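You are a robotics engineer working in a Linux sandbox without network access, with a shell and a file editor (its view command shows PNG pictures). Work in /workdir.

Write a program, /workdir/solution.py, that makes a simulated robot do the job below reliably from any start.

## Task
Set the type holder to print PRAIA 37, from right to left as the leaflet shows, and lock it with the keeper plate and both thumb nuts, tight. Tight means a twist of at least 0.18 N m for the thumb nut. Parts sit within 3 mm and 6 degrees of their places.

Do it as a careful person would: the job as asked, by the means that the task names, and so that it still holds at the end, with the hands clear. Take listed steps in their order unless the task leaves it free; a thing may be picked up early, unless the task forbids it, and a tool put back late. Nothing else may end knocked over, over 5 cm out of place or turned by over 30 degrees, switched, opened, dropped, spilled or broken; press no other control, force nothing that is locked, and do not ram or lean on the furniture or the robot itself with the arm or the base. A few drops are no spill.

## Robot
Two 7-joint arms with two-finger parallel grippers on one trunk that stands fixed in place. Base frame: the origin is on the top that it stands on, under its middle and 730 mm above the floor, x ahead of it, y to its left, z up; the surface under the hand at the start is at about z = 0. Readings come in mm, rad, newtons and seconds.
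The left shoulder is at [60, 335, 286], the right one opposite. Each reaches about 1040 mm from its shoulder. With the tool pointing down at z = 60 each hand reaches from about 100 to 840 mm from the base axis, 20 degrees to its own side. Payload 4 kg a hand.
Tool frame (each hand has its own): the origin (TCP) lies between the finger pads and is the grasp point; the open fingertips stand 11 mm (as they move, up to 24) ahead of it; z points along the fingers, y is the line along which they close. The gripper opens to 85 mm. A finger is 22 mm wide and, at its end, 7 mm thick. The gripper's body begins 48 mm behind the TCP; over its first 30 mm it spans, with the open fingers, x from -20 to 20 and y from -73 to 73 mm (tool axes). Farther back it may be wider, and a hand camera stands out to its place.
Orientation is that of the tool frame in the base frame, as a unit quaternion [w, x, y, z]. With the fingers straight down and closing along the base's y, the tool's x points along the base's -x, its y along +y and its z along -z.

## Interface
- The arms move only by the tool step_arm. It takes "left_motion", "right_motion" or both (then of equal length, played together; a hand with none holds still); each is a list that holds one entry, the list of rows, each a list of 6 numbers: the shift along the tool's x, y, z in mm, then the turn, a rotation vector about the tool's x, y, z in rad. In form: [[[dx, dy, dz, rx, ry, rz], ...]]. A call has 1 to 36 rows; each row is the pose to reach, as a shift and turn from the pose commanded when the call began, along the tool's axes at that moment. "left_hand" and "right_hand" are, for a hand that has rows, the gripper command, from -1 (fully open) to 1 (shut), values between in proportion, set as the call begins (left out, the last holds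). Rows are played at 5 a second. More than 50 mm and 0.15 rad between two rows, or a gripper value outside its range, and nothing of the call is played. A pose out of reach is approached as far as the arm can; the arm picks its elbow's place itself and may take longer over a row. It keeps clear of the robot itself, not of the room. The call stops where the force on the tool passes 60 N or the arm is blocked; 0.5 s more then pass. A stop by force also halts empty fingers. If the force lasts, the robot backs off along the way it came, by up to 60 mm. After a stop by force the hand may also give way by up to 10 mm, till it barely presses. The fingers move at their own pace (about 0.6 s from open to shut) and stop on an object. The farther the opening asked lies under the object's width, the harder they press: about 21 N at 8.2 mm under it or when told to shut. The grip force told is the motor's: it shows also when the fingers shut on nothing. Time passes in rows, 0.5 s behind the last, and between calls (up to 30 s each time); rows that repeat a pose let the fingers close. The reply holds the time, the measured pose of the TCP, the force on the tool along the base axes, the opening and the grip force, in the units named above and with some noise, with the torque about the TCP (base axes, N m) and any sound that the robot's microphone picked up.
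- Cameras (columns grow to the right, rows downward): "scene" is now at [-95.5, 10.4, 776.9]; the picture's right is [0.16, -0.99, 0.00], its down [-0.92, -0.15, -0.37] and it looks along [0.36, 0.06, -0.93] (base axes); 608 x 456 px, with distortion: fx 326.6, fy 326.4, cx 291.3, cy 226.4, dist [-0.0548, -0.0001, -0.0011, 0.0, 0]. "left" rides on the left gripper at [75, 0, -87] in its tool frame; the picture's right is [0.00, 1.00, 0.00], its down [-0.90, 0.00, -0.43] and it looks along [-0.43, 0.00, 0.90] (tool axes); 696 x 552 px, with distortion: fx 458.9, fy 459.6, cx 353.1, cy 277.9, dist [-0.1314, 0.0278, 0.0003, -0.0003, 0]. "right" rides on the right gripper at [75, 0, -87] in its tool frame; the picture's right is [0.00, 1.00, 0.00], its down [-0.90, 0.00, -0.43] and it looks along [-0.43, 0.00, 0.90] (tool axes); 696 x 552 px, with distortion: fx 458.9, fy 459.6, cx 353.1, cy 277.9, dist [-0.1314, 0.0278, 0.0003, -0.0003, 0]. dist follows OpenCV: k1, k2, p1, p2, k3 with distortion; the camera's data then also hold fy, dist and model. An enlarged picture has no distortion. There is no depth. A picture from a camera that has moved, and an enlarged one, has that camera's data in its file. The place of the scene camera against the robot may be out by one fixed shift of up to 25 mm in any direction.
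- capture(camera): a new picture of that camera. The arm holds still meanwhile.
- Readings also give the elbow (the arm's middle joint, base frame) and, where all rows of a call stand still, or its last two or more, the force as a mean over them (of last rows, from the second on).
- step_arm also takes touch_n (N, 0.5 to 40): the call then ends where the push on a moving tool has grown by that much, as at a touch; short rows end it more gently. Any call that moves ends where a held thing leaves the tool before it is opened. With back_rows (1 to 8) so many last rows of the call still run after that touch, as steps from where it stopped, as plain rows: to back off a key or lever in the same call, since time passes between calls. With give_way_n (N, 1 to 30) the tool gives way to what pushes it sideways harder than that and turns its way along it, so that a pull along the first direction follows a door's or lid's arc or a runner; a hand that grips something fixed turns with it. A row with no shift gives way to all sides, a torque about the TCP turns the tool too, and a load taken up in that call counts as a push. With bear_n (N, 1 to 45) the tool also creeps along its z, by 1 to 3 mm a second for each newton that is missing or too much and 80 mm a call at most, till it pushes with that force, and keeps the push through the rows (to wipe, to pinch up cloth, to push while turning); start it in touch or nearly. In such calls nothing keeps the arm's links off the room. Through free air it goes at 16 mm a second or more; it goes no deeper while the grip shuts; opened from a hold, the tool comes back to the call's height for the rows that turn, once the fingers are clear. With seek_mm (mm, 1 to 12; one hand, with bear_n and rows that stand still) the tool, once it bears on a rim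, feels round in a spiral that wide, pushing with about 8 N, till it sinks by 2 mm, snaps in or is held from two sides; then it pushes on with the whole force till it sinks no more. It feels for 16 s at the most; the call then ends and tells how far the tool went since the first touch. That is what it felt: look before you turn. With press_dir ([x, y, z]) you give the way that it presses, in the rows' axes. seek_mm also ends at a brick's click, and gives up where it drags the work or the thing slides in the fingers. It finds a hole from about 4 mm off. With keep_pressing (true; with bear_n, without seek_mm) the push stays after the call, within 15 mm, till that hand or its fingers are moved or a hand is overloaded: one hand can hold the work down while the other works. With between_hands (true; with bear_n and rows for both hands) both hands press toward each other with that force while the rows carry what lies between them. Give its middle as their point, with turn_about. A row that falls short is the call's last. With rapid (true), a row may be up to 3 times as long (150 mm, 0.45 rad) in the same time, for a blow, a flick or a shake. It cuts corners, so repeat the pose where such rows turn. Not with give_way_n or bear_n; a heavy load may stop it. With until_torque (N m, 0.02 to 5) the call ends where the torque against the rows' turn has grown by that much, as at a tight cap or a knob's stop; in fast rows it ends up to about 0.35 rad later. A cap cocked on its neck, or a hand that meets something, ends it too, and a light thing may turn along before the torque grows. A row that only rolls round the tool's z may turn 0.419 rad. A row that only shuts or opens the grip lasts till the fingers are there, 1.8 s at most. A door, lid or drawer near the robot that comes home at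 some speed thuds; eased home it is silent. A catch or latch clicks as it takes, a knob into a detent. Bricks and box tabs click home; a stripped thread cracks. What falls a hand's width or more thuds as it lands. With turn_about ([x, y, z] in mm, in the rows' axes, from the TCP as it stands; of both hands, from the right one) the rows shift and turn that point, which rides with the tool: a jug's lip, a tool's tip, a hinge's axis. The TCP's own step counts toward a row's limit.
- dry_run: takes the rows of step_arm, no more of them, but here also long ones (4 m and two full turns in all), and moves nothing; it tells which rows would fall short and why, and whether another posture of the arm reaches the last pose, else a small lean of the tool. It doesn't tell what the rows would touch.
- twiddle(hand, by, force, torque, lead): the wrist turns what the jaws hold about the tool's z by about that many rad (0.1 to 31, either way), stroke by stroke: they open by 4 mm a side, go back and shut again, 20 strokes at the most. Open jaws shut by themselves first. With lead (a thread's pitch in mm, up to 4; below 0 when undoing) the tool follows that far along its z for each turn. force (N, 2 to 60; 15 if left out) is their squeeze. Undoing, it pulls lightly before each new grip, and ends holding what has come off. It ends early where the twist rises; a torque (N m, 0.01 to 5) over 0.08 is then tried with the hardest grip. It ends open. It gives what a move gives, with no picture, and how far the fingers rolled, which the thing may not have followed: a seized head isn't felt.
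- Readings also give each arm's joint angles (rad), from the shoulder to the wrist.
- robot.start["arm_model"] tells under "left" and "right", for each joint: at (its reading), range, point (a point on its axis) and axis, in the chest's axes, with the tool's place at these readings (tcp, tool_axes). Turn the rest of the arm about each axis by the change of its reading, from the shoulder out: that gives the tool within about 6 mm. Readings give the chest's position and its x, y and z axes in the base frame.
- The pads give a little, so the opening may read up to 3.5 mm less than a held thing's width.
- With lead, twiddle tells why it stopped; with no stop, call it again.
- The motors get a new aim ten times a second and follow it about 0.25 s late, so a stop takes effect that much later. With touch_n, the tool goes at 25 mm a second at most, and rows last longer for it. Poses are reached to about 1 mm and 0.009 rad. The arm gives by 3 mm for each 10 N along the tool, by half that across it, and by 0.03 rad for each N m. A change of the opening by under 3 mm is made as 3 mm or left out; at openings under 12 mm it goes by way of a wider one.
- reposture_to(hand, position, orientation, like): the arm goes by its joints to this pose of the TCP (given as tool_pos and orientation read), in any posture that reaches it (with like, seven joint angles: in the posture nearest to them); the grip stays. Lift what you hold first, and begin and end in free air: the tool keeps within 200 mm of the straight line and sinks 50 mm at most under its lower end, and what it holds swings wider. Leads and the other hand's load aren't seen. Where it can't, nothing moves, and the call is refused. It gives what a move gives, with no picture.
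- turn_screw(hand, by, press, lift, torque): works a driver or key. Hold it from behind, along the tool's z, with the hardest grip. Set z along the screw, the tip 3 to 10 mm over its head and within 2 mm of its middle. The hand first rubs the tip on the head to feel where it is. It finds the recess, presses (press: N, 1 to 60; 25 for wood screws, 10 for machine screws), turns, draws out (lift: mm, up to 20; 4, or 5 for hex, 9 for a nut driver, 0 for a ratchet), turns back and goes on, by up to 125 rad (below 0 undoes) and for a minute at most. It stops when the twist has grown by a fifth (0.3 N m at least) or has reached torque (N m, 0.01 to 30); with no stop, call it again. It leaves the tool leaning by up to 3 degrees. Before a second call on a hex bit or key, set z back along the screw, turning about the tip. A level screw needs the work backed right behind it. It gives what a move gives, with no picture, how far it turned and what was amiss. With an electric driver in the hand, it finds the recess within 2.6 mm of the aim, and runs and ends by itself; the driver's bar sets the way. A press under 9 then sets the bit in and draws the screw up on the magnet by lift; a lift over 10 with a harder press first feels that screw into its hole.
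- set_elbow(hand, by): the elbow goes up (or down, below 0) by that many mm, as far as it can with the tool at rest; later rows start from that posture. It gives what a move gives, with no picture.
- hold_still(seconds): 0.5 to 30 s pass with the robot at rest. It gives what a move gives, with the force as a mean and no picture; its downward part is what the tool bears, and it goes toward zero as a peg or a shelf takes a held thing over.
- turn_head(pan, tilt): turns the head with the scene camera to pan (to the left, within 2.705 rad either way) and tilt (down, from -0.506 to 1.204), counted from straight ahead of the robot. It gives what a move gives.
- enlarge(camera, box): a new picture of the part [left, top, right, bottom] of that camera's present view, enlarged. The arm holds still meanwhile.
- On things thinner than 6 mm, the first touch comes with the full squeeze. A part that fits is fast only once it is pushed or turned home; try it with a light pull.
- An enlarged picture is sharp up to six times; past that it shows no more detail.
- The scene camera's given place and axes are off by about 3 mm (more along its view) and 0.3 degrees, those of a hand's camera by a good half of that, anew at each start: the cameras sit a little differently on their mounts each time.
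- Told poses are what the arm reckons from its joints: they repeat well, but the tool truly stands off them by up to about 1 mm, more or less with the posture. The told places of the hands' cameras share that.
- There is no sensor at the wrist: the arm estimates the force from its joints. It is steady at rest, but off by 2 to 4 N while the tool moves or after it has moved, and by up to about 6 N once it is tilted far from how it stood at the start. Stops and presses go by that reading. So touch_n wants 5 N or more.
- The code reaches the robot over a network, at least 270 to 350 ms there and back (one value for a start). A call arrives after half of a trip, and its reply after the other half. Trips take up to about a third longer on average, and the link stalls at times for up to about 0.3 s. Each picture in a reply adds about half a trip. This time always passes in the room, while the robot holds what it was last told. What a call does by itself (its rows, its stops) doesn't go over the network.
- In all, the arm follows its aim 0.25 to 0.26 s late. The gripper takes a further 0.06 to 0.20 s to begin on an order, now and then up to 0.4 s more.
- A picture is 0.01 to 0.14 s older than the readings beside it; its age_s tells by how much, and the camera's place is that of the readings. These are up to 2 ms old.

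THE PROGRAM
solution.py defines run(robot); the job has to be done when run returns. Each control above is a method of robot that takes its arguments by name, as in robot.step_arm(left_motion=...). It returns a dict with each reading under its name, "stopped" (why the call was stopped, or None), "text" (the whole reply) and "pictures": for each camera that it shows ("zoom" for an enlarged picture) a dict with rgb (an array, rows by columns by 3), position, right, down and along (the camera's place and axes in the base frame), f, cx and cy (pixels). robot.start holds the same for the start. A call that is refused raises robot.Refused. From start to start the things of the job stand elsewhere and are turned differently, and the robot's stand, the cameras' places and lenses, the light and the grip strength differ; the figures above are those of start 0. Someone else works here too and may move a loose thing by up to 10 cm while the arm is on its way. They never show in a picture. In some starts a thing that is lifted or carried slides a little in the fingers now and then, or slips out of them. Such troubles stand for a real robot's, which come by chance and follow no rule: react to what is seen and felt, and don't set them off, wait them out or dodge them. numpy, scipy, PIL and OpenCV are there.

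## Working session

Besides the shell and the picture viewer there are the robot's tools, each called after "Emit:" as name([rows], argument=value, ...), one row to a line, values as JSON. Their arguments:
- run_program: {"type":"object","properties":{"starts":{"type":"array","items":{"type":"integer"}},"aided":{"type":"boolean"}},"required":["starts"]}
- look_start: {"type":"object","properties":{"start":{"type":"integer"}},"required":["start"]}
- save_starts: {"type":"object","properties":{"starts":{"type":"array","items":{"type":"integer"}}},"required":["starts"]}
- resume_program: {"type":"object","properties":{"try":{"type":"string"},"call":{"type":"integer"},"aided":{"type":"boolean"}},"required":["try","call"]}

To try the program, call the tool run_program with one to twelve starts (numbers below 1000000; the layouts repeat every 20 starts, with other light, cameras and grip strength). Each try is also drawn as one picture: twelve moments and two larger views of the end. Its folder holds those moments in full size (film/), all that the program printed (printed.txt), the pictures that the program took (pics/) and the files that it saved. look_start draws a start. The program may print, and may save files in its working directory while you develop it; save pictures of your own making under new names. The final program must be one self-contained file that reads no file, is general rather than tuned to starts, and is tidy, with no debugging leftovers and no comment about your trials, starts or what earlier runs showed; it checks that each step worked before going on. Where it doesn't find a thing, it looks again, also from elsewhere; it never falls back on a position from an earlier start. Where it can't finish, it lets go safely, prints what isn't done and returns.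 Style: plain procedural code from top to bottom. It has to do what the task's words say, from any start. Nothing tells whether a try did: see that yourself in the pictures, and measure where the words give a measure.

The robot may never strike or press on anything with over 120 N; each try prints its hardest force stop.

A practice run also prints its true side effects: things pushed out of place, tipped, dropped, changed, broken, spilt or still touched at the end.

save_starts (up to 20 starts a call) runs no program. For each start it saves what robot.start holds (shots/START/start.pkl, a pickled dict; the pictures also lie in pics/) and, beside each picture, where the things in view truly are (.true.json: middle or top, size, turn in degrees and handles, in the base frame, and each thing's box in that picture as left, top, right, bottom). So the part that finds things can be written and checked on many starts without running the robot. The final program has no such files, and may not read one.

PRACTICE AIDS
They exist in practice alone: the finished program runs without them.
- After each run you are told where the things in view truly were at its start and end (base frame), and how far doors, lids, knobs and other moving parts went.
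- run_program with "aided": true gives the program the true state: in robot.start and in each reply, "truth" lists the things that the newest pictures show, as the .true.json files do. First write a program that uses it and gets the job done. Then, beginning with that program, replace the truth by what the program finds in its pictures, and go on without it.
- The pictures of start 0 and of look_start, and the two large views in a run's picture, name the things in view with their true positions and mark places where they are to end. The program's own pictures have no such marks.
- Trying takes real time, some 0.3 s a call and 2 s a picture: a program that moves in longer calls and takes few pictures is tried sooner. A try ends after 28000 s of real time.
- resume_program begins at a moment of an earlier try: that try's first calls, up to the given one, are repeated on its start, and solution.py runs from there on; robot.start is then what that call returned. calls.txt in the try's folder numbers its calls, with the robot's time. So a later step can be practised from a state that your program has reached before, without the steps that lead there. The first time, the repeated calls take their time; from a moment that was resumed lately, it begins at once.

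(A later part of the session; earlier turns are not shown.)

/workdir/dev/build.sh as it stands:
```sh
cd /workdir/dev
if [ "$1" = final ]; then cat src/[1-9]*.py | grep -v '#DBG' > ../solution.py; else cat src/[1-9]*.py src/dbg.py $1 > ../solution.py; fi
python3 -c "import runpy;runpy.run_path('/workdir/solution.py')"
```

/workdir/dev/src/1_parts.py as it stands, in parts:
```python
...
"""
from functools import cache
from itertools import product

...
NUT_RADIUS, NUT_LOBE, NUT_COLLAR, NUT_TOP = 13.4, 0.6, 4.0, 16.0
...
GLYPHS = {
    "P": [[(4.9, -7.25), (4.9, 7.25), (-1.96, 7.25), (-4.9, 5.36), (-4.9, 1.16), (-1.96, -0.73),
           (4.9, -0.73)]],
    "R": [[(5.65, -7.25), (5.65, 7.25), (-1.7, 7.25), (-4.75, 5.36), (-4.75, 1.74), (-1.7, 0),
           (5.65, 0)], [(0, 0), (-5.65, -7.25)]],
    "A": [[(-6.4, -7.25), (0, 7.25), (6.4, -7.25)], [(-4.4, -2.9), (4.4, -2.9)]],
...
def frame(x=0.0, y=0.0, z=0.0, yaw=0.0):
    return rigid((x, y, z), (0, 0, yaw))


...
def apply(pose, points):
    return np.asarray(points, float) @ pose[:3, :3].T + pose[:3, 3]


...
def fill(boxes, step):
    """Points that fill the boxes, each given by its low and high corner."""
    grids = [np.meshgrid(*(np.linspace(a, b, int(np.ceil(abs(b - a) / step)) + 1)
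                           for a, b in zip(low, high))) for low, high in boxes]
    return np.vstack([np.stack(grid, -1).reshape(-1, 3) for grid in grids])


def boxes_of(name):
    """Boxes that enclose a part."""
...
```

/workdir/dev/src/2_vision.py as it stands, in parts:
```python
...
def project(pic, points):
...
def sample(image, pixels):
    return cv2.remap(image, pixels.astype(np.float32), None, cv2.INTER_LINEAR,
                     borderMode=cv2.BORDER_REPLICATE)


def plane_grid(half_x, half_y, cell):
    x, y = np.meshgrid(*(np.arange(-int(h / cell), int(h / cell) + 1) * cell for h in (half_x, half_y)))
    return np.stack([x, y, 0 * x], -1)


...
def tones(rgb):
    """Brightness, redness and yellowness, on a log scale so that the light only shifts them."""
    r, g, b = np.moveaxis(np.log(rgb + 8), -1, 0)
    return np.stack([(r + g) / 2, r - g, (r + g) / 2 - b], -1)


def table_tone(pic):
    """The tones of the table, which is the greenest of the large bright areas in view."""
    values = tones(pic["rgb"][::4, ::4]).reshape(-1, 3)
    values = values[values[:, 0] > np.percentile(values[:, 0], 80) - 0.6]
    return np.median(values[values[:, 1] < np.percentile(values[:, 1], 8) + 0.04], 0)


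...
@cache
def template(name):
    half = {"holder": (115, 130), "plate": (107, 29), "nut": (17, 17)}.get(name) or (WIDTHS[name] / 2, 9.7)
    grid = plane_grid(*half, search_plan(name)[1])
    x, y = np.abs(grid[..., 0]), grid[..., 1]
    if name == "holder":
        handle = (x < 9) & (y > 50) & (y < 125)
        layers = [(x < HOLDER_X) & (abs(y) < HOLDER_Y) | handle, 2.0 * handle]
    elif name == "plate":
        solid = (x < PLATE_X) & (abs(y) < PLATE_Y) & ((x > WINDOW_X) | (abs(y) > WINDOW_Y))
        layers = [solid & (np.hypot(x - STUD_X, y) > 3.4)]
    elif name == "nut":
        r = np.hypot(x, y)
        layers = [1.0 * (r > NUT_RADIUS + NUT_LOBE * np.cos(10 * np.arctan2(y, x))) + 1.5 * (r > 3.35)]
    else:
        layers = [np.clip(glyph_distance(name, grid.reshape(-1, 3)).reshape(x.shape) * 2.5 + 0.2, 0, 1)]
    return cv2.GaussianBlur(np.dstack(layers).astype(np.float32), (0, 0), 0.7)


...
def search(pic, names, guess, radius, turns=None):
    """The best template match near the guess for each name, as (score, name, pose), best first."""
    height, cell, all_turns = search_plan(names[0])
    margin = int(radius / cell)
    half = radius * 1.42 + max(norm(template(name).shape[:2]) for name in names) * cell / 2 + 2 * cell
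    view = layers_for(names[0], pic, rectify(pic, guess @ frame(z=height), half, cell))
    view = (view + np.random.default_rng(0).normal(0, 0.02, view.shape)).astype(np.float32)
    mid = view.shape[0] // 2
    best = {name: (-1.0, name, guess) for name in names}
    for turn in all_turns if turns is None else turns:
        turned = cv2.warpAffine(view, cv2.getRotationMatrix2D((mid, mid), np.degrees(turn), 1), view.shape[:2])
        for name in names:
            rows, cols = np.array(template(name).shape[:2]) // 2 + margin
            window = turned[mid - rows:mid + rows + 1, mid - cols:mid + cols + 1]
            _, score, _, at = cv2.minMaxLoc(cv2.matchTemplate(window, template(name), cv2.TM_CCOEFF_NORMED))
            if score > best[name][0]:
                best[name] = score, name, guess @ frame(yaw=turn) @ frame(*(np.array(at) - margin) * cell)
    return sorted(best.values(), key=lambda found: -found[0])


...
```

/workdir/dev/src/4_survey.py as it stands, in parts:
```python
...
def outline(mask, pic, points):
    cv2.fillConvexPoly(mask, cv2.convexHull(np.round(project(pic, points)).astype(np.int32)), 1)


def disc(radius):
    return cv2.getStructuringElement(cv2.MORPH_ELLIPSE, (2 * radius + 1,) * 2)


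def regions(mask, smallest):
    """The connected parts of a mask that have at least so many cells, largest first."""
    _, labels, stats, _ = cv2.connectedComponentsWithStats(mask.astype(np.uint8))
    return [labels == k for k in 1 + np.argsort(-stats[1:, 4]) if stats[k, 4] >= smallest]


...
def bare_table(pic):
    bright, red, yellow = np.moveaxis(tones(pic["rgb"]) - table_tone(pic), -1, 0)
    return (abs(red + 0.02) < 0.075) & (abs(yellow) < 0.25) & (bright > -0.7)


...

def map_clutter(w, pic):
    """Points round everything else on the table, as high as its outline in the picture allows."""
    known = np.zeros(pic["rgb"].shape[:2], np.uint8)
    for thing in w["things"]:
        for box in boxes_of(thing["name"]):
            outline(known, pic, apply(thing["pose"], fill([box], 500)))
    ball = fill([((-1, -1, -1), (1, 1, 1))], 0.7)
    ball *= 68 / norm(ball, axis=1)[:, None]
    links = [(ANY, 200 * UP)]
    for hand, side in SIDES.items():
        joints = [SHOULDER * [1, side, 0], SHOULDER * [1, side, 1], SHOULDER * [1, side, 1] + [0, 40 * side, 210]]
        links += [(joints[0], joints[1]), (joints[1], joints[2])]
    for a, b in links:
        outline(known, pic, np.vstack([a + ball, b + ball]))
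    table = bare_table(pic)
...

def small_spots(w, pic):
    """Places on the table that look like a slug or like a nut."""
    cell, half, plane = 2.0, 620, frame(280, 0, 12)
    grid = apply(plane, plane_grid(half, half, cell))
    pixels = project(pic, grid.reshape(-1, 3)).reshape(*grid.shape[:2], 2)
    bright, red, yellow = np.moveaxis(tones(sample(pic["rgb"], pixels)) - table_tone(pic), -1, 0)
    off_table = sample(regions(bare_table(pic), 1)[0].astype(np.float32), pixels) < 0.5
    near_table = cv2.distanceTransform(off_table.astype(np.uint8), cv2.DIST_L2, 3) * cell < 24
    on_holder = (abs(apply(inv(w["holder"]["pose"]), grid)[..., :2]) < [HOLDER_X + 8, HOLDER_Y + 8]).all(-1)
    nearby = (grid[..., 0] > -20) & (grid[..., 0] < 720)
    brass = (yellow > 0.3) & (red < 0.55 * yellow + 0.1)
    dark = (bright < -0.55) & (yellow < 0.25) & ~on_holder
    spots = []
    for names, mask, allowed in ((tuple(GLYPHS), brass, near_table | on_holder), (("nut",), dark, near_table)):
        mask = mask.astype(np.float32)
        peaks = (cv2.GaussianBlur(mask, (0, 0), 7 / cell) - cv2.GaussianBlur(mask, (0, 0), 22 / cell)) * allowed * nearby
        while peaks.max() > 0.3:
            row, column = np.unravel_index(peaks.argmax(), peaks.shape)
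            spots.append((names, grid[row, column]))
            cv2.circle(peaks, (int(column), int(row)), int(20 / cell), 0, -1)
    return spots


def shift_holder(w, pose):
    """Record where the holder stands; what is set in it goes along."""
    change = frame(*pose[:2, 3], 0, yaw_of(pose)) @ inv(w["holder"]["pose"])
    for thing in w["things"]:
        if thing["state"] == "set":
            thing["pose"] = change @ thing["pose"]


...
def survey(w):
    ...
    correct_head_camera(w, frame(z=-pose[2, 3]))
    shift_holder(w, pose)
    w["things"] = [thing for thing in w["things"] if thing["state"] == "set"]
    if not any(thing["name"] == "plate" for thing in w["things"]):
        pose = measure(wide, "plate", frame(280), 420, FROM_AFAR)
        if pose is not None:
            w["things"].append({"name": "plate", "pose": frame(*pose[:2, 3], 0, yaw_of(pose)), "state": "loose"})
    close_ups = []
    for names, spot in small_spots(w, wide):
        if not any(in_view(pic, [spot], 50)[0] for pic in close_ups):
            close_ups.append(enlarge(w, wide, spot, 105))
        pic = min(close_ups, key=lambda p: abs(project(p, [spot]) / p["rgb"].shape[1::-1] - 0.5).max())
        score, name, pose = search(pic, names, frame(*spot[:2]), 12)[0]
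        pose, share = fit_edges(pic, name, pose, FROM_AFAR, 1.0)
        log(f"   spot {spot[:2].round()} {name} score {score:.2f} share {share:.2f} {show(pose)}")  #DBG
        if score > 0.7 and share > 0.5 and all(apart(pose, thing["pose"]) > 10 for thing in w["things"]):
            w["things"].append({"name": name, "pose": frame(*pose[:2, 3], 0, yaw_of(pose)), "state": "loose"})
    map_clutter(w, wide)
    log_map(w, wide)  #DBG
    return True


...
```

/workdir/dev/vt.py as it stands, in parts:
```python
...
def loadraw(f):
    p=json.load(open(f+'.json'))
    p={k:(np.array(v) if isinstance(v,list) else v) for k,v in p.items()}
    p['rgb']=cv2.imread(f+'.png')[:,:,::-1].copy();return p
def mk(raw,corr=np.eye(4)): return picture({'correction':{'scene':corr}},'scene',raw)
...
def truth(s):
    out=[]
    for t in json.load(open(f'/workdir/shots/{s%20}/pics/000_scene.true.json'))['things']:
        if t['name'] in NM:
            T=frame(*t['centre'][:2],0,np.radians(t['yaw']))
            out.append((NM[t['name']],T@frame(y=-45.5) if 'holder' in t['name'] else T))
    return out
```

View /workdir/dev/a.png

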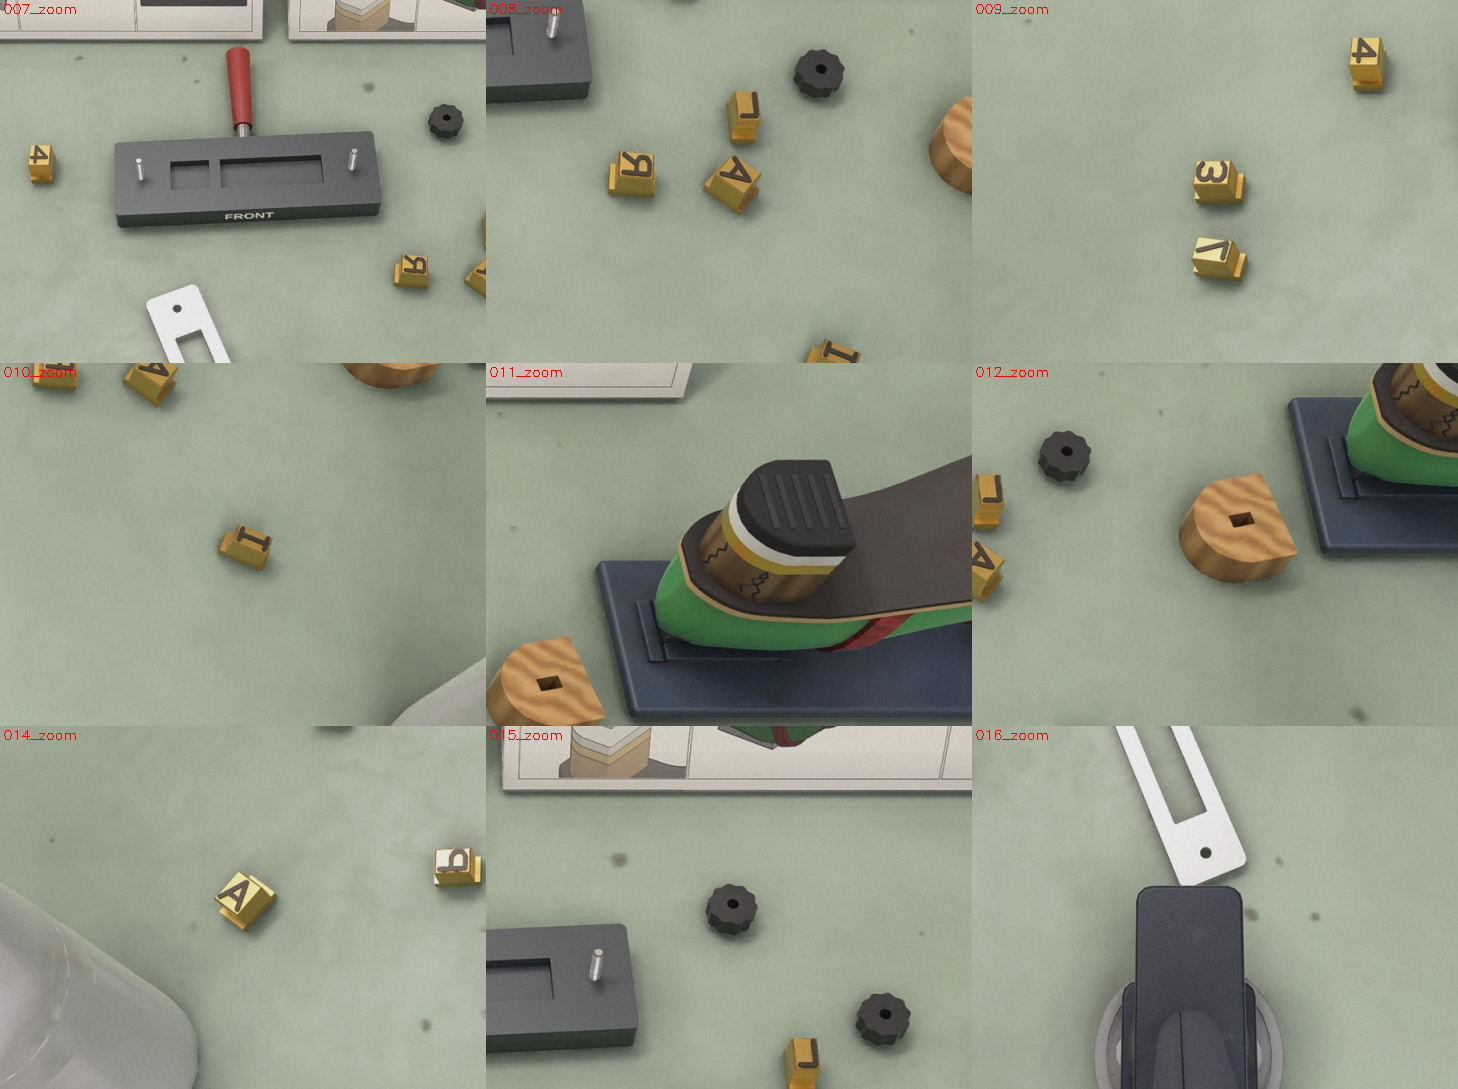

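```bash
cd /workdir && python3 - <<'E'
import re
p='dev/src/2_vision.py'; s=open(p).read()
s=s.replace('''@cache
def template(name):
    half =''','''@lru_cache(64)
def template(name, slant=(0, 0)):
    """A part's top in the searched plane. A nut's dark wall shows beside it as the view slants."""
    half =''')
s=s.replace('''        r = np.hypot(x, y)
        layers = [1.0 * (r > NUT_RADIUS + NUT_LOBE * np.cos(10 * np.arctan2(y, x))) + 1.5 * (r > 3.35)]
''','''        cuts = [grid[..., 0] + 1j * y - depth * complex(*slant) for depth in np.linspace(0, NUT_TOP - NUT_COLLAR, 5)]
        outside = np.abs(cuts) > NUT_RADIUS + NUT_LOBE * np.cos(10 * np.angle(cuts))
        layers = [outside.all(0) + 1.5 * (np.hypot(x, y) > 3.35)]
''')
s=s.replace('''        for name in names:
            rows, cols = np.array(template(name).shape[:2]) // 2 + margin
            window = turned[mid - rows:mid + rows + 1, mid - cols:mid + cols + 1]
            _, score, _, at = cv2.minMaxLoc(cv2.matchTemplate(window, template(name), cv2.TM_CCOEFF_NORMED))
''','''        eye = apply(inv(guess @ frame(z=height, yaw=turn)), pic["pose"][:3, 3])
        for name in names:
            wanted = template(name, tuple(-eye[:2] / eye[2])) if name == "nut" else template(name)
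            rows, cols = np.array(wanted.shape[:2]) // 2 + margin
            window = turned[mid - rows:mid + rows + 1, mid - cols:mid + cols + 1]
            _, score, _, at = cv2.minMaxLoc(cv2.matchTemplate(window, wanted, cv2.TM_CCOEFF_NORMED))
''')
open(p,'w').write(s)
p='dev/src/1_parts.py'; s=open(p).read()
s=s.replace("from functools import cache\n","from functools import cache, lru_cache\n")
open(p,'w').write(s)
p='dev/src/4_survey.py'; s=open(p).read()
a=s.index('def small_spots'); b=s.index('def shift_holder')
s=s[:a]+'''def small_spots(w, pic):
    """Places where something of the size of a slug or a nut stands."""
    cell = 2.0
    grid = plane_grid(370, 620, cell) + [350, 0, 12]
    pixels = project(pic, grid.reshape(-1, 3)).reshape(*grid.shape[:2], 2)
    _, red, yellow = np.moveaxis(tones(sample(pic["rgb"], pixels)) - table_tone(pic), -1, 0)
    known = sample(known_things(w, pic), pixels)
    off_table = (sample(regions(bare_table(pic), 1)[0].astype(np.float32), pixels) < 0.5).astype(np.uint8)
    large = cv2.dilate(cv2.morphologyEx(off_table, cv2.MORPH_OPEN, disc(11)) | known, disc(2))
    near_table = cv2.erode(off_table, disc(12)) == 0
    brass = (yellow > 0.3) & (red < 0.55 * yellow + 0.1)
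    mask = ((off_table > large) | brass).astype(np.float32)
    peaks = cv2.GaussianBlur(mask, (0, 0), 7 / cell) - cv2.GaussianBlur(mask, (0, 0), 22 / cell)
    peaks *= near_table | (known > 0)
    spots = []
    while peaks.max() > 0.3:
        row, column = np.unravel_index(peaks.argmax(), peaks.shape)
        spots.append(grid[row, column])
        cv2.circle(peaks, (int(column), int(row)), int(20 / cell), 0, -1)
    return spots


'''+s[b:]
s=s.replace('''def map_clutter(w, pic):
    """Points round everything else on the table, as high as its outline in the picture allows."""
    known = np.zeros(pic["rgb"].shape[:2], np.uint8)
    for thing in w["things"]:
        for box in boxes_of(thing["name"]):
            outline(known, pic, apply(thing["pose"], fill([box], 500)))
''','''def known_things(w, pic):
    mask = np.zeros(pic["rgb"].shape[:2], np.uint8)
    for thing in w["things"]:
        for box in boxes_of(thing["name"]):
            outline(mask, pic, apply(thing["pose"], fill([box], 500)))
    return mask


def map_clutter(w, pic):
    """Points round everything else on the table, as high as its outline in the picture allows."""
    known = known_things(w, pic)
''')
s=s.replace("for names, spot in small_spots(w, wide):","for spot in small_spots(w, wide):")
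s=s.replace('''        score, name, pose = search(pic, names, frame(*spot[:2]), 12)[0]
''','''        matches = [search(pic, names, frame(*spot[:2]), 12)[0] for names in (tuple(GLYPHS), ("nut",))]
        score, name, pose = max(matches, key=lambda match: match[0])
''')
open(p,'w').write(s)
E
cat dev/t3.py
cat > dev/t4.py <<'E'
exec(open('/workdir/dev/vt.py').read())
import sys
# spots recall on saved shots
for s in range(20):
    pic=mk(loadraw(f'/workdir/shots/{s}/pics/000_scene'))
    tr=truth(s)
    H=[T for n,T in tr if n=='holder']
    g=search(pic,('holder',),frame(320),330)[0][2]
    p=search(pic,('plate',),frame(280),420)[0][2]
    w={'things':[{'name':'holder','pose':g},{'name':'plate','pose':p}]}
    sp=np.array(small_spots(w,pic))
    miss=[(n,T[:2,3].round().tolist()) for n,T in tr if n not in('holder','plate') and norm(sp[:,:2]-T[:2,3],axis=1).min()>32]
    print(s,len(sp),len(tr)-2,miss)
E
python3 dev/t4.py
```

```text
from vt import *
D=pickle.load(open('../runs/005_start0/D.pkl','rb'))
class Fake:
    start=pickle.load(open('../shots/0/start.pkl','rb'))
    def capture(s,camera): return {'pictures':{camera:D[0][2]}}
    def enlarge(s,camera,box): return {'pictures':{'zoom':D[0][2]}}
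holder = {"name": "holder", "pose": frame(), "state": "set"}
w = {"robot": Fake(), "now": dict(Fake.start), "holder": holder, "things": [holder], "failures": [],"clutter": robot_points(), "working": set(), "calibrated": set(), "mapped": False,"correction": {camera: np.eye(4) for camera in ("scene", *SIDES)}, "mounts": {hand: [] for hand in SIDES}}
w["aim"] = {hand: tool_pose(w, hand) for hand in SIDES}
t0=time.time();survey(w);print(time.time()-t0,len(w['clutter']))
w['clutter']=robot_points()
for s in range(20):
    T=truth(s);w['things']=[dict(name=n,pose=p,state='set' if n=='holder' else 'loose') for n,p in T];w['holder']=w['things'][0];o=[]
    for n,x in zip(list('PRAIA37')+['plate','nut','nut'],[53,37,20,5,-11,-37,-53,0,84,-84]):
        p=plan_pick(w,n,frame(x,0,14),setting_grips(n,n not in 'P3'))
        o.append(f"{n}:{p['hand'][0]}{p['cost']:.1f}{'' if p['place'] is not None else '*%.2f'%p['lean']}" if p else n+':NONE')
        if p: p['thing'].update(state='set',pose=w['holder']['pose']@frame(x,0,14));w['working']={p['hand']}
    print(s,*o)
print(time.time()-t0)
0 24 9 []
1 21 9 []
2 21 9 []
3 24 9 []
4 25 9 []
5 22 9 []
6 19 11 []
7 26 9 []
8 25 9 []
9 22 10 []
10 23 10 []
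11 23 10 []
12 23 10 []
13 55 9 []
14 26 9 []
15 35 9 []
16 21 9 []
17 22 11 []
18 23 11 []
19 24 9 []
```

```bash
cd /workdir && bash dev/build.sh
```

```text
(no output)
```

Emit:
run_program(starts=[0], aided=true)

```text
start 0: the program crashed; ended at 209 s after 130 calls; force stops 0; side effects: none; picture: runs/008_start0/film.png
truly, at the start (base frame, mm): type holder middle [431.0, 2.0, 23.0], turned -87.0 degrees; letter p slug middle [170.0, 152.0, 12.0], turned -177.0 degrees; letter r slug middle [301.0, -128.0, 12.0], turned 174.0 degrees; letter a slug middle [296.0, -185.0, 12.0], turned 140.0 degrees; letter i slug middle [188.0, -228.0, 12.0], turned 156.0 degrees; letter a slug middle [152.0, 269.0, 12.0], turned -125.0 degrees; figure three slug middle [320.0, 243.0, 12.0], turned 1.0 degrees; figure seven slug middle [272.0, 237.0, 12.0], turned 172.0 degrees; keeper plate middle [194.0, 21.0, 4.0], turned -158.0 degrees; thumb nut middle [442.0, -166.0, 8.0], turned 79.0 degrees; thumb nut middle [369.0, -243.0, 8.0], turned -50.0 degrees; heel tip middle [360.0, -418.0, 135.0], turned -90.0 degrees; heel lift middle [360.0, -418.0, 126.0], turned -90.0 degrees; heel trim middle [360.0, -418.0, 118.0], turned -90.0 degrees; cracked heel block middle [360.0, -418.0, 101.0], turned -90.0 degrees; heel leaflet middle [629.0, -248.0, 133.0], turned -90.0 degrees
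truly, at the end (base frame, mm): type holder middle [431.0, 2.0, 23.0], turned -87.0 degrees; letter i slug middle [188.0, -228.0, 12.0], turned 156.0 degrees; letter a slug middle [152.0, 269.0, 12.0], turned -125.0 degrees; figure three slug middle [320.0, 243.0, 12.0], turned 1.0 degrees; figure seven slug middle [272.0, 237.0, 12.0], turned 172.0 degrees; keeper plate middle [194.0, 21.0, 4.0], turned -158.0 degrees; thumb nut middle [369.0, -243.0, 8.0], turned -50.0 degrees; letter l slug middle [340.0, -195.0, 12.0], turned -90.0 degrees; new heel block middle [319.0, -328.0, 13.0], turned -78.0 degrees; lasted sandal middle [362.0, -507.0, 74.0], turned -90.0 degrees; heeling cradle middle [360.0, -505.0, 48.0], turned -90.0 degrees; scrap tray middle [320.0, -745.0, 15.0], turned -90.0 degrees; heel leaflet middle [629.0, -248.0, 133.0], turned -90.0 degrees
 124.9] err [-0.7, 0.4, -0.1] F [0.2, 0.2, -0.3] o 85.3 j7 -1.347  
   measure holder: holder score 0.76 share 0.97 [385.39 -0.96 -6.84 | -0.0 -0.0 -86.98] from guess [0.85 0.97 -6.84 | -0.0 -0.0 -0.32]
   calibrated left: [-0.0247, 2.7473, -6.1727, 0.0001, 0.0002, 0.0005, 385.5641, -0.8976, -1.5187] worst 0.31
pick I left cost 0.26 lean 0.0 direct True polar [-1.36, 568.27, 35.33, 1.72, 0.0, 0.0]
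   dry run: left hand would fall short: row 19, 20, 21, 22, 23, 24, 25, 26, 27 (row 19: the arm would meet the robot's body; short by 2.0 mm and 1.152 rad; another posture of the arm reaches the last pose)
pick I left cost 0.26 lean 0.0 direct True polar [-1.36, 568.27, 35.33, -1.43, 0.0, 0.0]
      > t200.1 l n11 [0.3176470588235294] at [162.2, -216.5, 83.5] err [-0.4, 0.4, 0.2] F [0.9, 1.4, -0.3] o 28.9 j7 -0.878  
   measure I: I score 0.92 share 0.95 [187.98 -227.85 0.45 | 0.1 -0.1 155.46] from guess [1.28 0.65 0.45 | 0.1 -0.1 -179.90]
pick I left cost 0.23 lean 0.0 direct True polar [-1.34, 576.19, 35.78, -1.41, 0.0, 0.0]
      > t202.7 l n1 [0.3176470588235294] at [175.2, -222.3, 83.6] err [-0.3, -0.1, -0.2] F [-0.5, 1.1, -0.2] o 28.9 j7 -0.862  
   measure I: I score 0.90 share 0.99 [188.05 -227.95 0.35 | -0.1 0.0 -24.46] from guess [-0.11 0.06 -0.10 | -0.1 0.0 -179.91]
pick I left cost 0.26 lean 0.0 direct True polar [-1.35, 568.65, 35.68, -1.43, 0.0, 0.0]
      > t205.3 l n1 [0.3176470588235294] at [164.4, -216.9, 84.5] err [0.3, 0.2, 0.8] F [1.3, 0.3, -1.2] o 28.9 j7 -0.883  
   measure I: I score 0.93 share 0.98 [187.99 -228.01 0.42 | 0.1 -0.0 155.49] from guess [-0.03 -0.08 0.07 | 0.1 -0.0 179.94]
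pick I left cost 0.23 lean 0.0 direct True polar [-1.34, 576.35, 35.75, -1.41, 0.0, 0.0]
      > t208.1 l n1 [0.3176470588235294] at [174.8, -222.4, 83.1] err [-0.7, -0.1, -0.7] F [1.0, 1.5, -1.4] o 28.9 j7 -0.866  
   measure I: I score 0.89 share 1.00 [188.09 -228.06 0.33 | -0.1 0.0 -24.51] from guess [-0.11 0.01 -0.09 | -0.1 0.0 -180.00]
Traceback (most recent call last):
  File "solution.py", line 1181, in run
    slug = install(w, name, place, k > 0, lambda plan: set_slug(w, plan, right - WIDTHS[name] - left, k == len(text) - 1))
  File "solution.py", line 1168, in install
    raise RuntimeError("no tries left")
RuntimeError: no tries left
```

```bash
cd /workdir && head -130 runs/008_start0/printed.txt | cut -c1-260 | sed -E 's/([0-9]\.[0-9]{2})[0-9]{5,}/\1/g'
```

```text
      > t8.6 l n32 [] at [81.9, 639.2, 260.5] err [-0.0, -0.0, 0.5] F [0.3, 0.8, -1.4] o 85.3 j7 0.553  
      > t15.8 r n32 [] at [81.8, -639.0, 260.4] err [-0.1, 0.2, 0.4] F [-0.9, 0.1, 1.3] o 85.3 j7 0.436  
   measure holder: holder score 0.87 share 1.00 [386.30 -7.69 14.95 | 0.1 0.1 -86.89] from guess [1.15 -11.69 14.95 | 0.1 0.1 0.11]
   measure plate: plate score 0.89 share 1.00 [195.67 14.83 0.89 | -0.0 -0.1 22.19] from guess [-84.33 14.83 0.89 | -0.0 -0.1 22.19]
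   spot [152. 264.] A score 0.90 share 0.91 [152.40 262.45 -0.15 | 0.1 0.1 -124.83]
   spot [172. 144.] P score 0.80 share 0.80 [171.22 145.23 -0.21 | 0.1 -0.0 -177.22]
   spot [ 190. -234.] I score 0.95 share 0.79 [188.49 -234.59 0.02 | -0.0 0.0 -24.61]
   spot [ 304. -134.] R score 0.92 share 0.81 [302.09 -135.22 -0.13 | 0.0 -0.0 173.79]
   spot [402. 160.] 4 score 0.92 share 0.88 [400.79 157.96 0.48 | -0.0 -0.0 -90.04]
   spot [324. 238.] 3 score 0.91 share 0.96 [321.11 236.79 -0.30 | 0.0 -0.1 0.71]
   spot [ 442. -172.] nut score 0.76 share 0.21 [428.36 -169.02 -0.09 | 0.0 0.0 10.83]
   spot [ 368. -248.] nut score 0.76 share 0.22 [358.85 -245.13 0.03 | 0.0 -0.0 17.41]
   spot [274. 230.] 7 score 0.88 share 0.92 [272.87 230.47 0.13 | 0.0 0.0 172.22]
   spot [ 296. -192.] A score 0.95 share 0.84 [296.35 -191.96 0.12 | -0.1 -0.0 139.93]
   spot [ 342. -202.] L score 0.95 share 0.79 [340.22 -201.87 0.57 | -0.1 0.1 -90.13]
   spot [ 416. -462.] L score 0.67 share 0.23 [405.27 -459.20 0.00 | 0.0 -0.0 150.93]
   spot [ 340. -346.] L score 0.66 share 0.30 [347.38 -348.86 -0.06 | 0.0 -0.0 13.50]
   spot [ 310. -324.] 4 score 0.63 share 0.25 [320.04 -335.95 0.05 | -0.0 0.0 176.15]
   spot [ 32. 316.] L score 0.58 share 0.11 [30.92 328.60 0.03 | -0.0 -0.0 27.13]
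   spot [ 310. -350.] L score 0.68 share 0.25 [304.75 -360.57 0.09 | 0.0 -0.0 -79.30]
   spot [ 86. -26.] L score 0.63 share 0.22 [93.29 -36.41 -0.00 | 0.0 0.0 132.41]
   spot [ 398. -472.] L score 0.65 share 0.19 [391.47 -479.29 -0.05 | 0.0 -0.0 -161.30]
   spot [ 330. -328.] L score 0.64 share 0.30 [336.33 -320.46 -0.08 | 0.0 0.0 50.23]
   spot [ 104. -344.] L score 0.60 share 0.08 [102.13 -344.96 -0.01 | -0.0 0.0 -111.01]
   spot [ 394. -492.] L score 0.64 share 0.23 [391.31 -480.86 0.08 | -0.0 -0.0 -158.89]
   spot [ 316. -196.] L score 0.68 share 0.34 [319.33 -197.18 -0.04 | -0.0 0.0 -162.73]
   spot [382. 158.] L score 0.72 share 0.35 [380.59 148.83 0.01 | 0.0 0.0 -89.56]
      > t33.9 r n31 [-1.0] at [429.8, -14.3, 168.5] err [-0.9, 0.7, -1.5] F [-0.4, 1.8, 1.1] o 85.3 j7 1.541  
   measure holder: holder score 0.87 share 0.99 [385.27 -0.38 -2.16 | -0.1 0.0 -86.72] from guess [-7.35 -0.63 -2.16 | -0.1 0.0 0.16]
      > t38.7 r n16 [-1.0] at [377.0, -25.8, 114.7] err [0.1, -0.5, -0.3] F [-1.0, 1.5, 0.7] o 85.3 j7 -0.265  
   measure holder: holder score 0.79 share 0.97 [384.67 -2.02 -1.92 | -0.0 0.0 -86.75] from guess [-5.75 -1.32 -1.92 | -0.0 0.0 0.14]
      > t43.6 r n16 [-1.0] at [372.5, 7.5, 125.4] err [-0.2, 0.6, 0.4] F [-0.2, 0.6, -0.1] o 85.3 j7 -1.831  
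   measure holder: holder score 0.78 share 0.95 [383.36 -1.19 -2.22 | -0.0 -0.1 -86.84] from guess [-6.65 -2.58 -2.22 | -0.0 -0.1 0.05]
   calibrated right: [-0.7147, 0.1243, -2.2309, -0.0007, -0.0001, -0.0006, 384.4239, -1.0778, -1.5139] worst 0.27
pick P right cost 0.34 lean 0.0 direct True polar [1.35, 494.09, 35.33, -1.8, 0.0, 0.0]
      > t47.5 r n9 [0.31] at [148.5, 151.0, 82.6] err [-0.9, 0.1, -0.7] F [-0.7, 0.9, 0.5] o 28.3 j7 -1.705  
   measure P: P score 0.91 share 0.98 [169.50 151.75 0.61 | 0.1 -0.0 -176.73] from guess [-0.15 0.10 0.61 | 0.1 -0.0 0.50]
      > t50.4 r n5 [0.31] at [170.1, 151.2, 58.4] err [0.6, -0.6, -0.2] F [-0.3, 0.5, 1.8] o 28.3 j7 -1.674  
      > t52.7 r n7 [8] at [169.8, 151.3, 35.8] err [0.3, -0.5, -0.1] F [-0.7, 0.5, 0.2] o 28.3 j7 -1.688  
      > t54.3 r n2 [1.0] at [169.8, 151.1, 35.8] err [0.2, -0.4, -0.1] F [-0.5, 0.1, 0.4] o 20.0 j7 -1.688  
      > t56.0 r n4 [] at [169.2, 151.4, 65.9] err [-0.4, -0.1, 0.0] F [-0.1, -0.4, -0.1] o 20.0 j7 -1.663  
      > t59.8 r n14 [] at [383.3, 29.8, 92.0] err [0.6, 0.7, 0.8] F [-1.4, 0.5, 1.2] o 20.0 j7 0.124  
   holder share 0.96 [384.69 -1.06 0.14 | 0.0 -0.0 -86.56]
      > t62.8 r n7 [] at [388.3, -49.2, 81.4] err [0.7, 0.6, 0.1] F [-0.6, 2.0, -0.8] o 20.0 j7 0.169  
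   holder share 1.00 [384.64 -1.04 0.18 | 0.0 -0.0 -86.67]
   measure P: P score 0.78 share 0.92 [388.11 -49.76 45.84 | 0.3 0.1 -86.41] from guess [-0.21 -0.03 -0.03 | 0.2 0.1 0.05]
   in hand change [-0.21 -0.03 -0.03 | 0.2 0.1 0.05] opening 20.0
      > t66.1 r n7 [8] at [387.4, -51.4, 59.1] err [-0.5, 0.4, -0.4] F [-0.8, 0.6, -0.8] o 20.0 j7 0.138  
      part at [50.63 -0.34 23.59 | 0.2 0.1 0.24] for [51.15 0.00 24.00 | 0.0 0.0 0.00]
      > t68.7 r n9 [7] at [388.1, -52.2, 49.9] err [0.2, -0.4, 0.1] F [-1.0, 0.9, 0.3] o 20.0 j7 0.138  
      part at [51.46 0.01 14.39 | -0.3 0.1 0.24] for [51.15 0.00 14.30 | 0.0 0.0 0.00]
      > t70.6 r n5 [] at [387.9, -53.6, 50.1] err [-0.2, 0.7, 0.4] F [-1.5, 2.4, 1.4] o 20.0 j7 0.138  
      part at [52.80 -0.23 14.59 | -0.2 0.2 0.16] for [53.65 0.00 14.20 | 0.0 0.0 0.00]
      > t72.0 r n2 [0.31] at [387.9, -54.8, 50.0] err [-0.2, -0.5, 0.3] F [-0.6, 0.8, 1.2] o 29.1 j7 0.138  
      > t74.0 r n6 [] at [389.4, -74.8, 98.1] err [0.1, -0.8, 0.3] F [-0.9, 0.9, -0.7] o 29.1 j7 0.229  
   measure P: P score 0.86 share 0.92 [387.64 -54.11 14.60 | 0.0 -0.0 -86.60] from guess [-0.02 -0.23 0.44 | -0.0 0.0 -0.04]
   VERIFY P [53.13 -0.23 14.44 | -0.0 0.0 -0.04] wanted [53.15 0.00 14.00 | 0.0 0.0 0.00]
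pick R right cost 0.07 lean 0.0 direct True polar [0.69, 316.28, 35.33, -1.3, 0.0, 0.0]
      > t79.7 r n15 [0.31] at [284.4, -126.7, 83.7] err [0.0, 0.2, 0.4] F [-0.1, 0.9, 0.7] o 29.1 j7 -1.293  
   measure R: R score 0.89 share 0.93 [300.40 -128.36 0.47 | 0.1 -0.1 174.12] from guess [-0.17 -0.27 0.47 | 0.1 -0.1 0.33]
      > t82.7 r n5 [0.31] at [304.2, -128.8, 57.8] err [-0.2, -0.0, -0.7] F [-0.4, 1.8, -0.1] o 29.1 j7 -1.332  
      > t85.0 r n7 [8] at [305.0, -128.6, 36.0] err [0.6, 0.2, 0.2] F [-1.1, 1.5, 0.8] o 29.1 j7 -1.37  
      > t86.6 r n2 [1.0] at [304.9, -128.8, 36.1] err [0.2, -0.1, 0.2] F [-1.0, 1.6, 0.7] o 0.0 j7 -1.37  
      > t88.3 r n2 [0.31] at [304.9, -128.8, 36.0] err [0.2, -0.1, 0.1] F [-1.1, 1.6, 0.6] o 28.9 j7 -1.372  
      > t90.1 r n5 [] at [304.6, -128.8, 81.1] err [-0.1, -0.1, 0.2] F [-0.6, 1.6, 0.9] o 28.9 j7 -1.262  
      > t94.8 r n19 [] at [82.7, -639.6, 261.3] err [0.8, -0.4, 1.3] F [-1.1, 1.2, 0.7] o 28.9 j7 0.515  
   measure holder: holder score 0.86 share 0.96 [384.12 -1.01 0.41 | 0.1 0.1 -86.86] from guess [1.86 -1.02 0.41 | 0.1 0.1 0.14]
   measure plate: plate score 0.89 share 1.00 [193.67 21.45 0.82 | -0.0 -0.1 22.18] from guess [-86.33 21.45 0.82 | -0.0 -0.1 22.18]
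   spot [150. 270.] A score 0.89 share 0.89 [150.44 268.96 -0.26 | 0.1 0.1 -124.77]
   spot [322. -40.] R score 0.85 share 0.90 [318.78 -41.04 -0.01 | -0.0 0.0 177.06]
   spot [ 188. -226.] I score 0.95 share 0.79 [186.54 -227.90 -0.15 | 0.0 0.0 -24.64]
   spot [320. 244.] 3 score 0.91 share 0.91 [318.98 243.28 -0.29 | 0.0 0.0 0.60]
   spot [400. 166.] 4 score 0.92 share 0.88 [398.78 164.50 0.35 | 0.0 -0.0 -89.93]
   spot [272. 236.] 7 score 0.88 share 0.95 [270.88 237.06 0.14 | 0.0 0.0 172.20]
   spot [ 440. -164.] nut score 0.76 share 0.32 [426.67 -162.18 -0.02 | -0.0 0.0 20.58]
   spot [ 368. -242.] nut score 0.77 share 0.22 [356.01 -238.43 -0.06 | 0.0 -0.0 18.22]
   spot [ 294. -184.] A score 0.95 share 0.86 [294.25 -185.10 0.12 | -0.1 -0.0 139.85]
   spot [ 30. 314.] L score 0.56 share 0.11 [19.57 316.29 -0.02 | 0.0 -0.0 0.36]
   spot [ 340. -196.] L score 0.94 share 0.84 [338.34 -195.13 0.15 | 0.0 0.1 -90.08]
   spot [ 414. -456.] L score 0.67 share 0.20 [402.37 -453.62 -0.03 | -0.0 -0.0 147.16]
   spot [396. -54.] P score 0.83 share 0.82 [395.52 -55.14 0.70 | -0.0 0.0 -86.68]
   spot [ 84. -20.] L score 0.63 share 0.19 [91.40 -29.84 -0.11 | -0.0 -0.0 126.35]
   spot [ 338. -338.] L score 0.67 share 0.27 [344.95 -341.87 -0.01 | -0.0 -0.0 12.52]
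   spot [ 310. -316.] 4 score 0.64 share 0.23 [318.34 -329.63 0.04 | 0.0 -0.0 165.27]
   spot [ 310. -344.] L score 0.69 share 0.26 [302.68 -353.86 0.11 | -0.0 -0.0 -76.64]
   spot [ 394. -468.] L score 0.65 share 0.17 [389.18 -472.73 0.00 | 0.0 -0.0 -159.11]
   spot [ 330. -318.] L score 0.64 share 0.24 [341.43 -323.24 -0.08 | -0.0 -0.0 30.82]
   spot [ 108. -344.] L score 0.60 share 0.05 [101.83 -338.24 0.01 | -0.0 -0.0 -117.24]
   spot [ 320. -192.] L score 0.67 share 0.37 [316.61 -190.55 -0.01 | -0.0 0.0 -157.04]
   spot [380. 164.] L score 0.70 share 0.36 [377.97 155.29 -0.02 | 0.0 -0.0 -89.75]
   spot [  42. -316.] L score 0.60 share 0.13 [37.28 -319.13 -0.01 | 0.0 0.0 -160.36]
   spot [  98. -326.] L score 0.59 share 0.07 [100.60 -337.57 -0.01 | -0.0 -0.0 -118.20]
pick R right cost 0.52 lean 0.0 direct True polar [0.83, 390.45, 35.33, -1.38, 0.0, 0.0]
      > t111.0 r n21 [0.31] at [301.5, -39.4, 82.9] err [-1.4, 0.8, -0.4] F [-1.4, 0.9, 0.9] o 28.9 j7 -1.342  
   measure R: R score 0.88 share 0.90 [319.10 -41.17 0.71 | 0.2 -0.0 177.39] from guess [-0.33 0.11 0.71 | 0.2 -0.0 0.33]
      > t114.1 r n5 [0.31] at [323.1, -41.0, 58.9] err [-0.0, 0.4, 0.2] F [-1.0, 1.3, 0.7] o 28.9 j7 -1.318  
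      > t116.4 r n7 [8] at [322.7, -41.3, 35.7] err [-0.4, 0.1, -0.3] F [-1.3, 0.6, 0.6] o 28.9 j7 -1.347  
      > t118.1 r n2 [1.0] at [322.9, -41.1, 35.8] err [-0.0, 0.2, -0.1] F [-1.1, 0.8, 0.7] o 20.0 j7 -1.347  
      > t119.8 r n4 [] at [323.2, -41.5, 66.1] err [0.3, -0.2, 0.2] F [-1.5, 0.9, 0.0] o 20.0 j7 -1.302  
      > t123.7 r n15 [] at [381.7, 33.2, 90.3] err [-0.7, 0.5, -0.8] F [-0.5, 1.8, -0.5] o 20.0 j7 0.143  
   holder share 0.97 [384.53 -0.97 0.26 | -0.0 -0.0 -86.67]
      > t126.3 r n6 [] at [386.5, -30.2, 81.9] err [0.1, 0.3, 0.6] F [0.0, 1.8, -0.5] o 20.0 j7 0.182  
   holder share 0.99 [384.16 -1.01 0.20 | -0.0 -0.0 -86.69]
   measure R: R score 0.76 share 0.97 [386.26 -33.86 46.16 | -0.2 -0.1 -86.66] from guess [-0.22 -0.14 -0.20 | -0.0 -0.1 0.02]
   in hand change [-0.22 -0.14 -0.20 | -0.0 -0.1 0.02] opening 20.0
      > t129.6 r n7 [8] at [386.6, -32.4, 59.6] err [0.0, 0.3, 0.1] F [-0.6, 1.5, 0.3] o 20.0 j7 0.155  
      part at [35.16 -0.09 24.11 | -0.2 -0.0 0.03] for [35.38 0.00 24.00 | 0.0 0.0 0.00]
      > t132.3 r n9 [7] at [386.6, -32.6, 50.3] err [0.0, 0.1, 0.5] F [-0.4, 0.7, -0.5] o 20.0 j7 0.133  
      part at [35.41 0.15 14.82 | 0.2 -0.1 0.11] for [35.38 0.00 14.30 | 0.0 0.0 0.00]
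      > t134.2 r n5 [] at [386.3, -34.4, 49.8] err [-0.4, 0.8, 0.1] F [-0.7, 1.0, -0.3] o 20.0 j7 0.134  
      part at [37.24 -0.21 14.32 | 0.3 -0.2 -0.05] for [37.88 0.00 14.20 | 0.0 0.0 0.00]
      > t135.7 r n2 [0.31] at [386.5, -35.5, 50.1] err [-0.2, -0.3, 0.4] F [-0.4, 0.6, 0.0] o 29.1 j7 0.134  
      > t137.8 r n6 [] at [388.1, -55.0, 97.7] err [0.0, 0.2, 0.0] F [-0.8, 1.7, 0.6] o 29.1 j7 0.215  
   measure R: R score 0.92 share 0.98 [386.50 -38.18 14.53 | 0.0 -0.0 -86.65] from guess [-0.12 -0.21 0.27 | 0.1 0.0 0.02]
   VERIFY R [37.27 -0.21 14.27 | 0.1 0.0 0.02] wanted [37.38 0.00 14.00 | 0.0 0.0 0.00]
pick A right cost 0.39 lean 0.0 direct True polar [0.54, 276.49, 35.33, -1.74, 0.0, 0.0]
      > t144.2 r n19 [0.31] at [281.2, -174.8, 82.9] err [-0.3, -0.5, -0.4] F [-0.6, 1.3, 0.4] o 29.1 j7 -1.602  
   measure A: A score 0.94 share 0.99 [295.06 -185.37 0.42 | 0.2 -0.0 139.90] from guess [-0.79 -0.31 0.42 | 0.2 -0.0 0.06]
      > t147.2 r n5 [0.31] at [297.7, -187.5, 58.1] err [0.1, -0.0, -0.4] F [-0.3, -0.6, 0.5] o 29.1 j7 -1.59  
      > t149.5 r n7 [8] at [297.6, -187.2, 36.4] err [0.0, 0.3, 0.6] F [0.2, 0.9, 0.3] o 29.1 j7 -1.625  
      > t150.9 r n2 [1.0] at [297.8, -187.1, 36.4] err [0.2, 0.2, 0.3] F [0.8, 0.9, 0.4] o 20.0 j7 -1.625  
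      > t152.8 r n5 [] at [298.3, -187.4, 66.4] err [0.7, -0.1, 0.3] F [-0.5, 1.4, -0.4] o 20.0 j7 -1.566  
      > t158.2 r n22 [] at [382.9, 32.6, 91.0] err [0.2, 0.4, -1.0] F [0.2, 0.2, -0.4] o 20.0 j7 0.152  
   holder share 0.82 [384.37 -0.17 0.57 | -0.0 0.0 -86.66]
      > t160.5 r n5 [] at [385.7, -13.3, 82.9] err [0.5, -0.3, 0.4] F [-1.2, 1.2, -2.2] o 20.0 j7 0.173  
   holder share 0.87 [384.23 -0.18 0.44 | -0.0 0.0 -86.68]
   measure A: A score 0.80 share 0.99 [385.26 -16.71 46.69 | -0.2 -0.3 -86.72] from guess [0.12 -0.30 -0.18 | -0.1 -0.0 0.15]
   in hand change [0.12 -0.30 -0.18 | -0.1 -0.0 0.15] opening 20.0
      > t164.0 r n7 [8] at [385.0, -14.9, 60.1] err [-0.5, -0.0, -0.4] F [-0.2, 1.7, -0.7] o 20.0 j7 0.147  
      part at [17.95 -0.51 23.56 | -0.1 0.1 -0.06] for [18.02 0.00 24.00 | 0.0 0.0 0.00]
```

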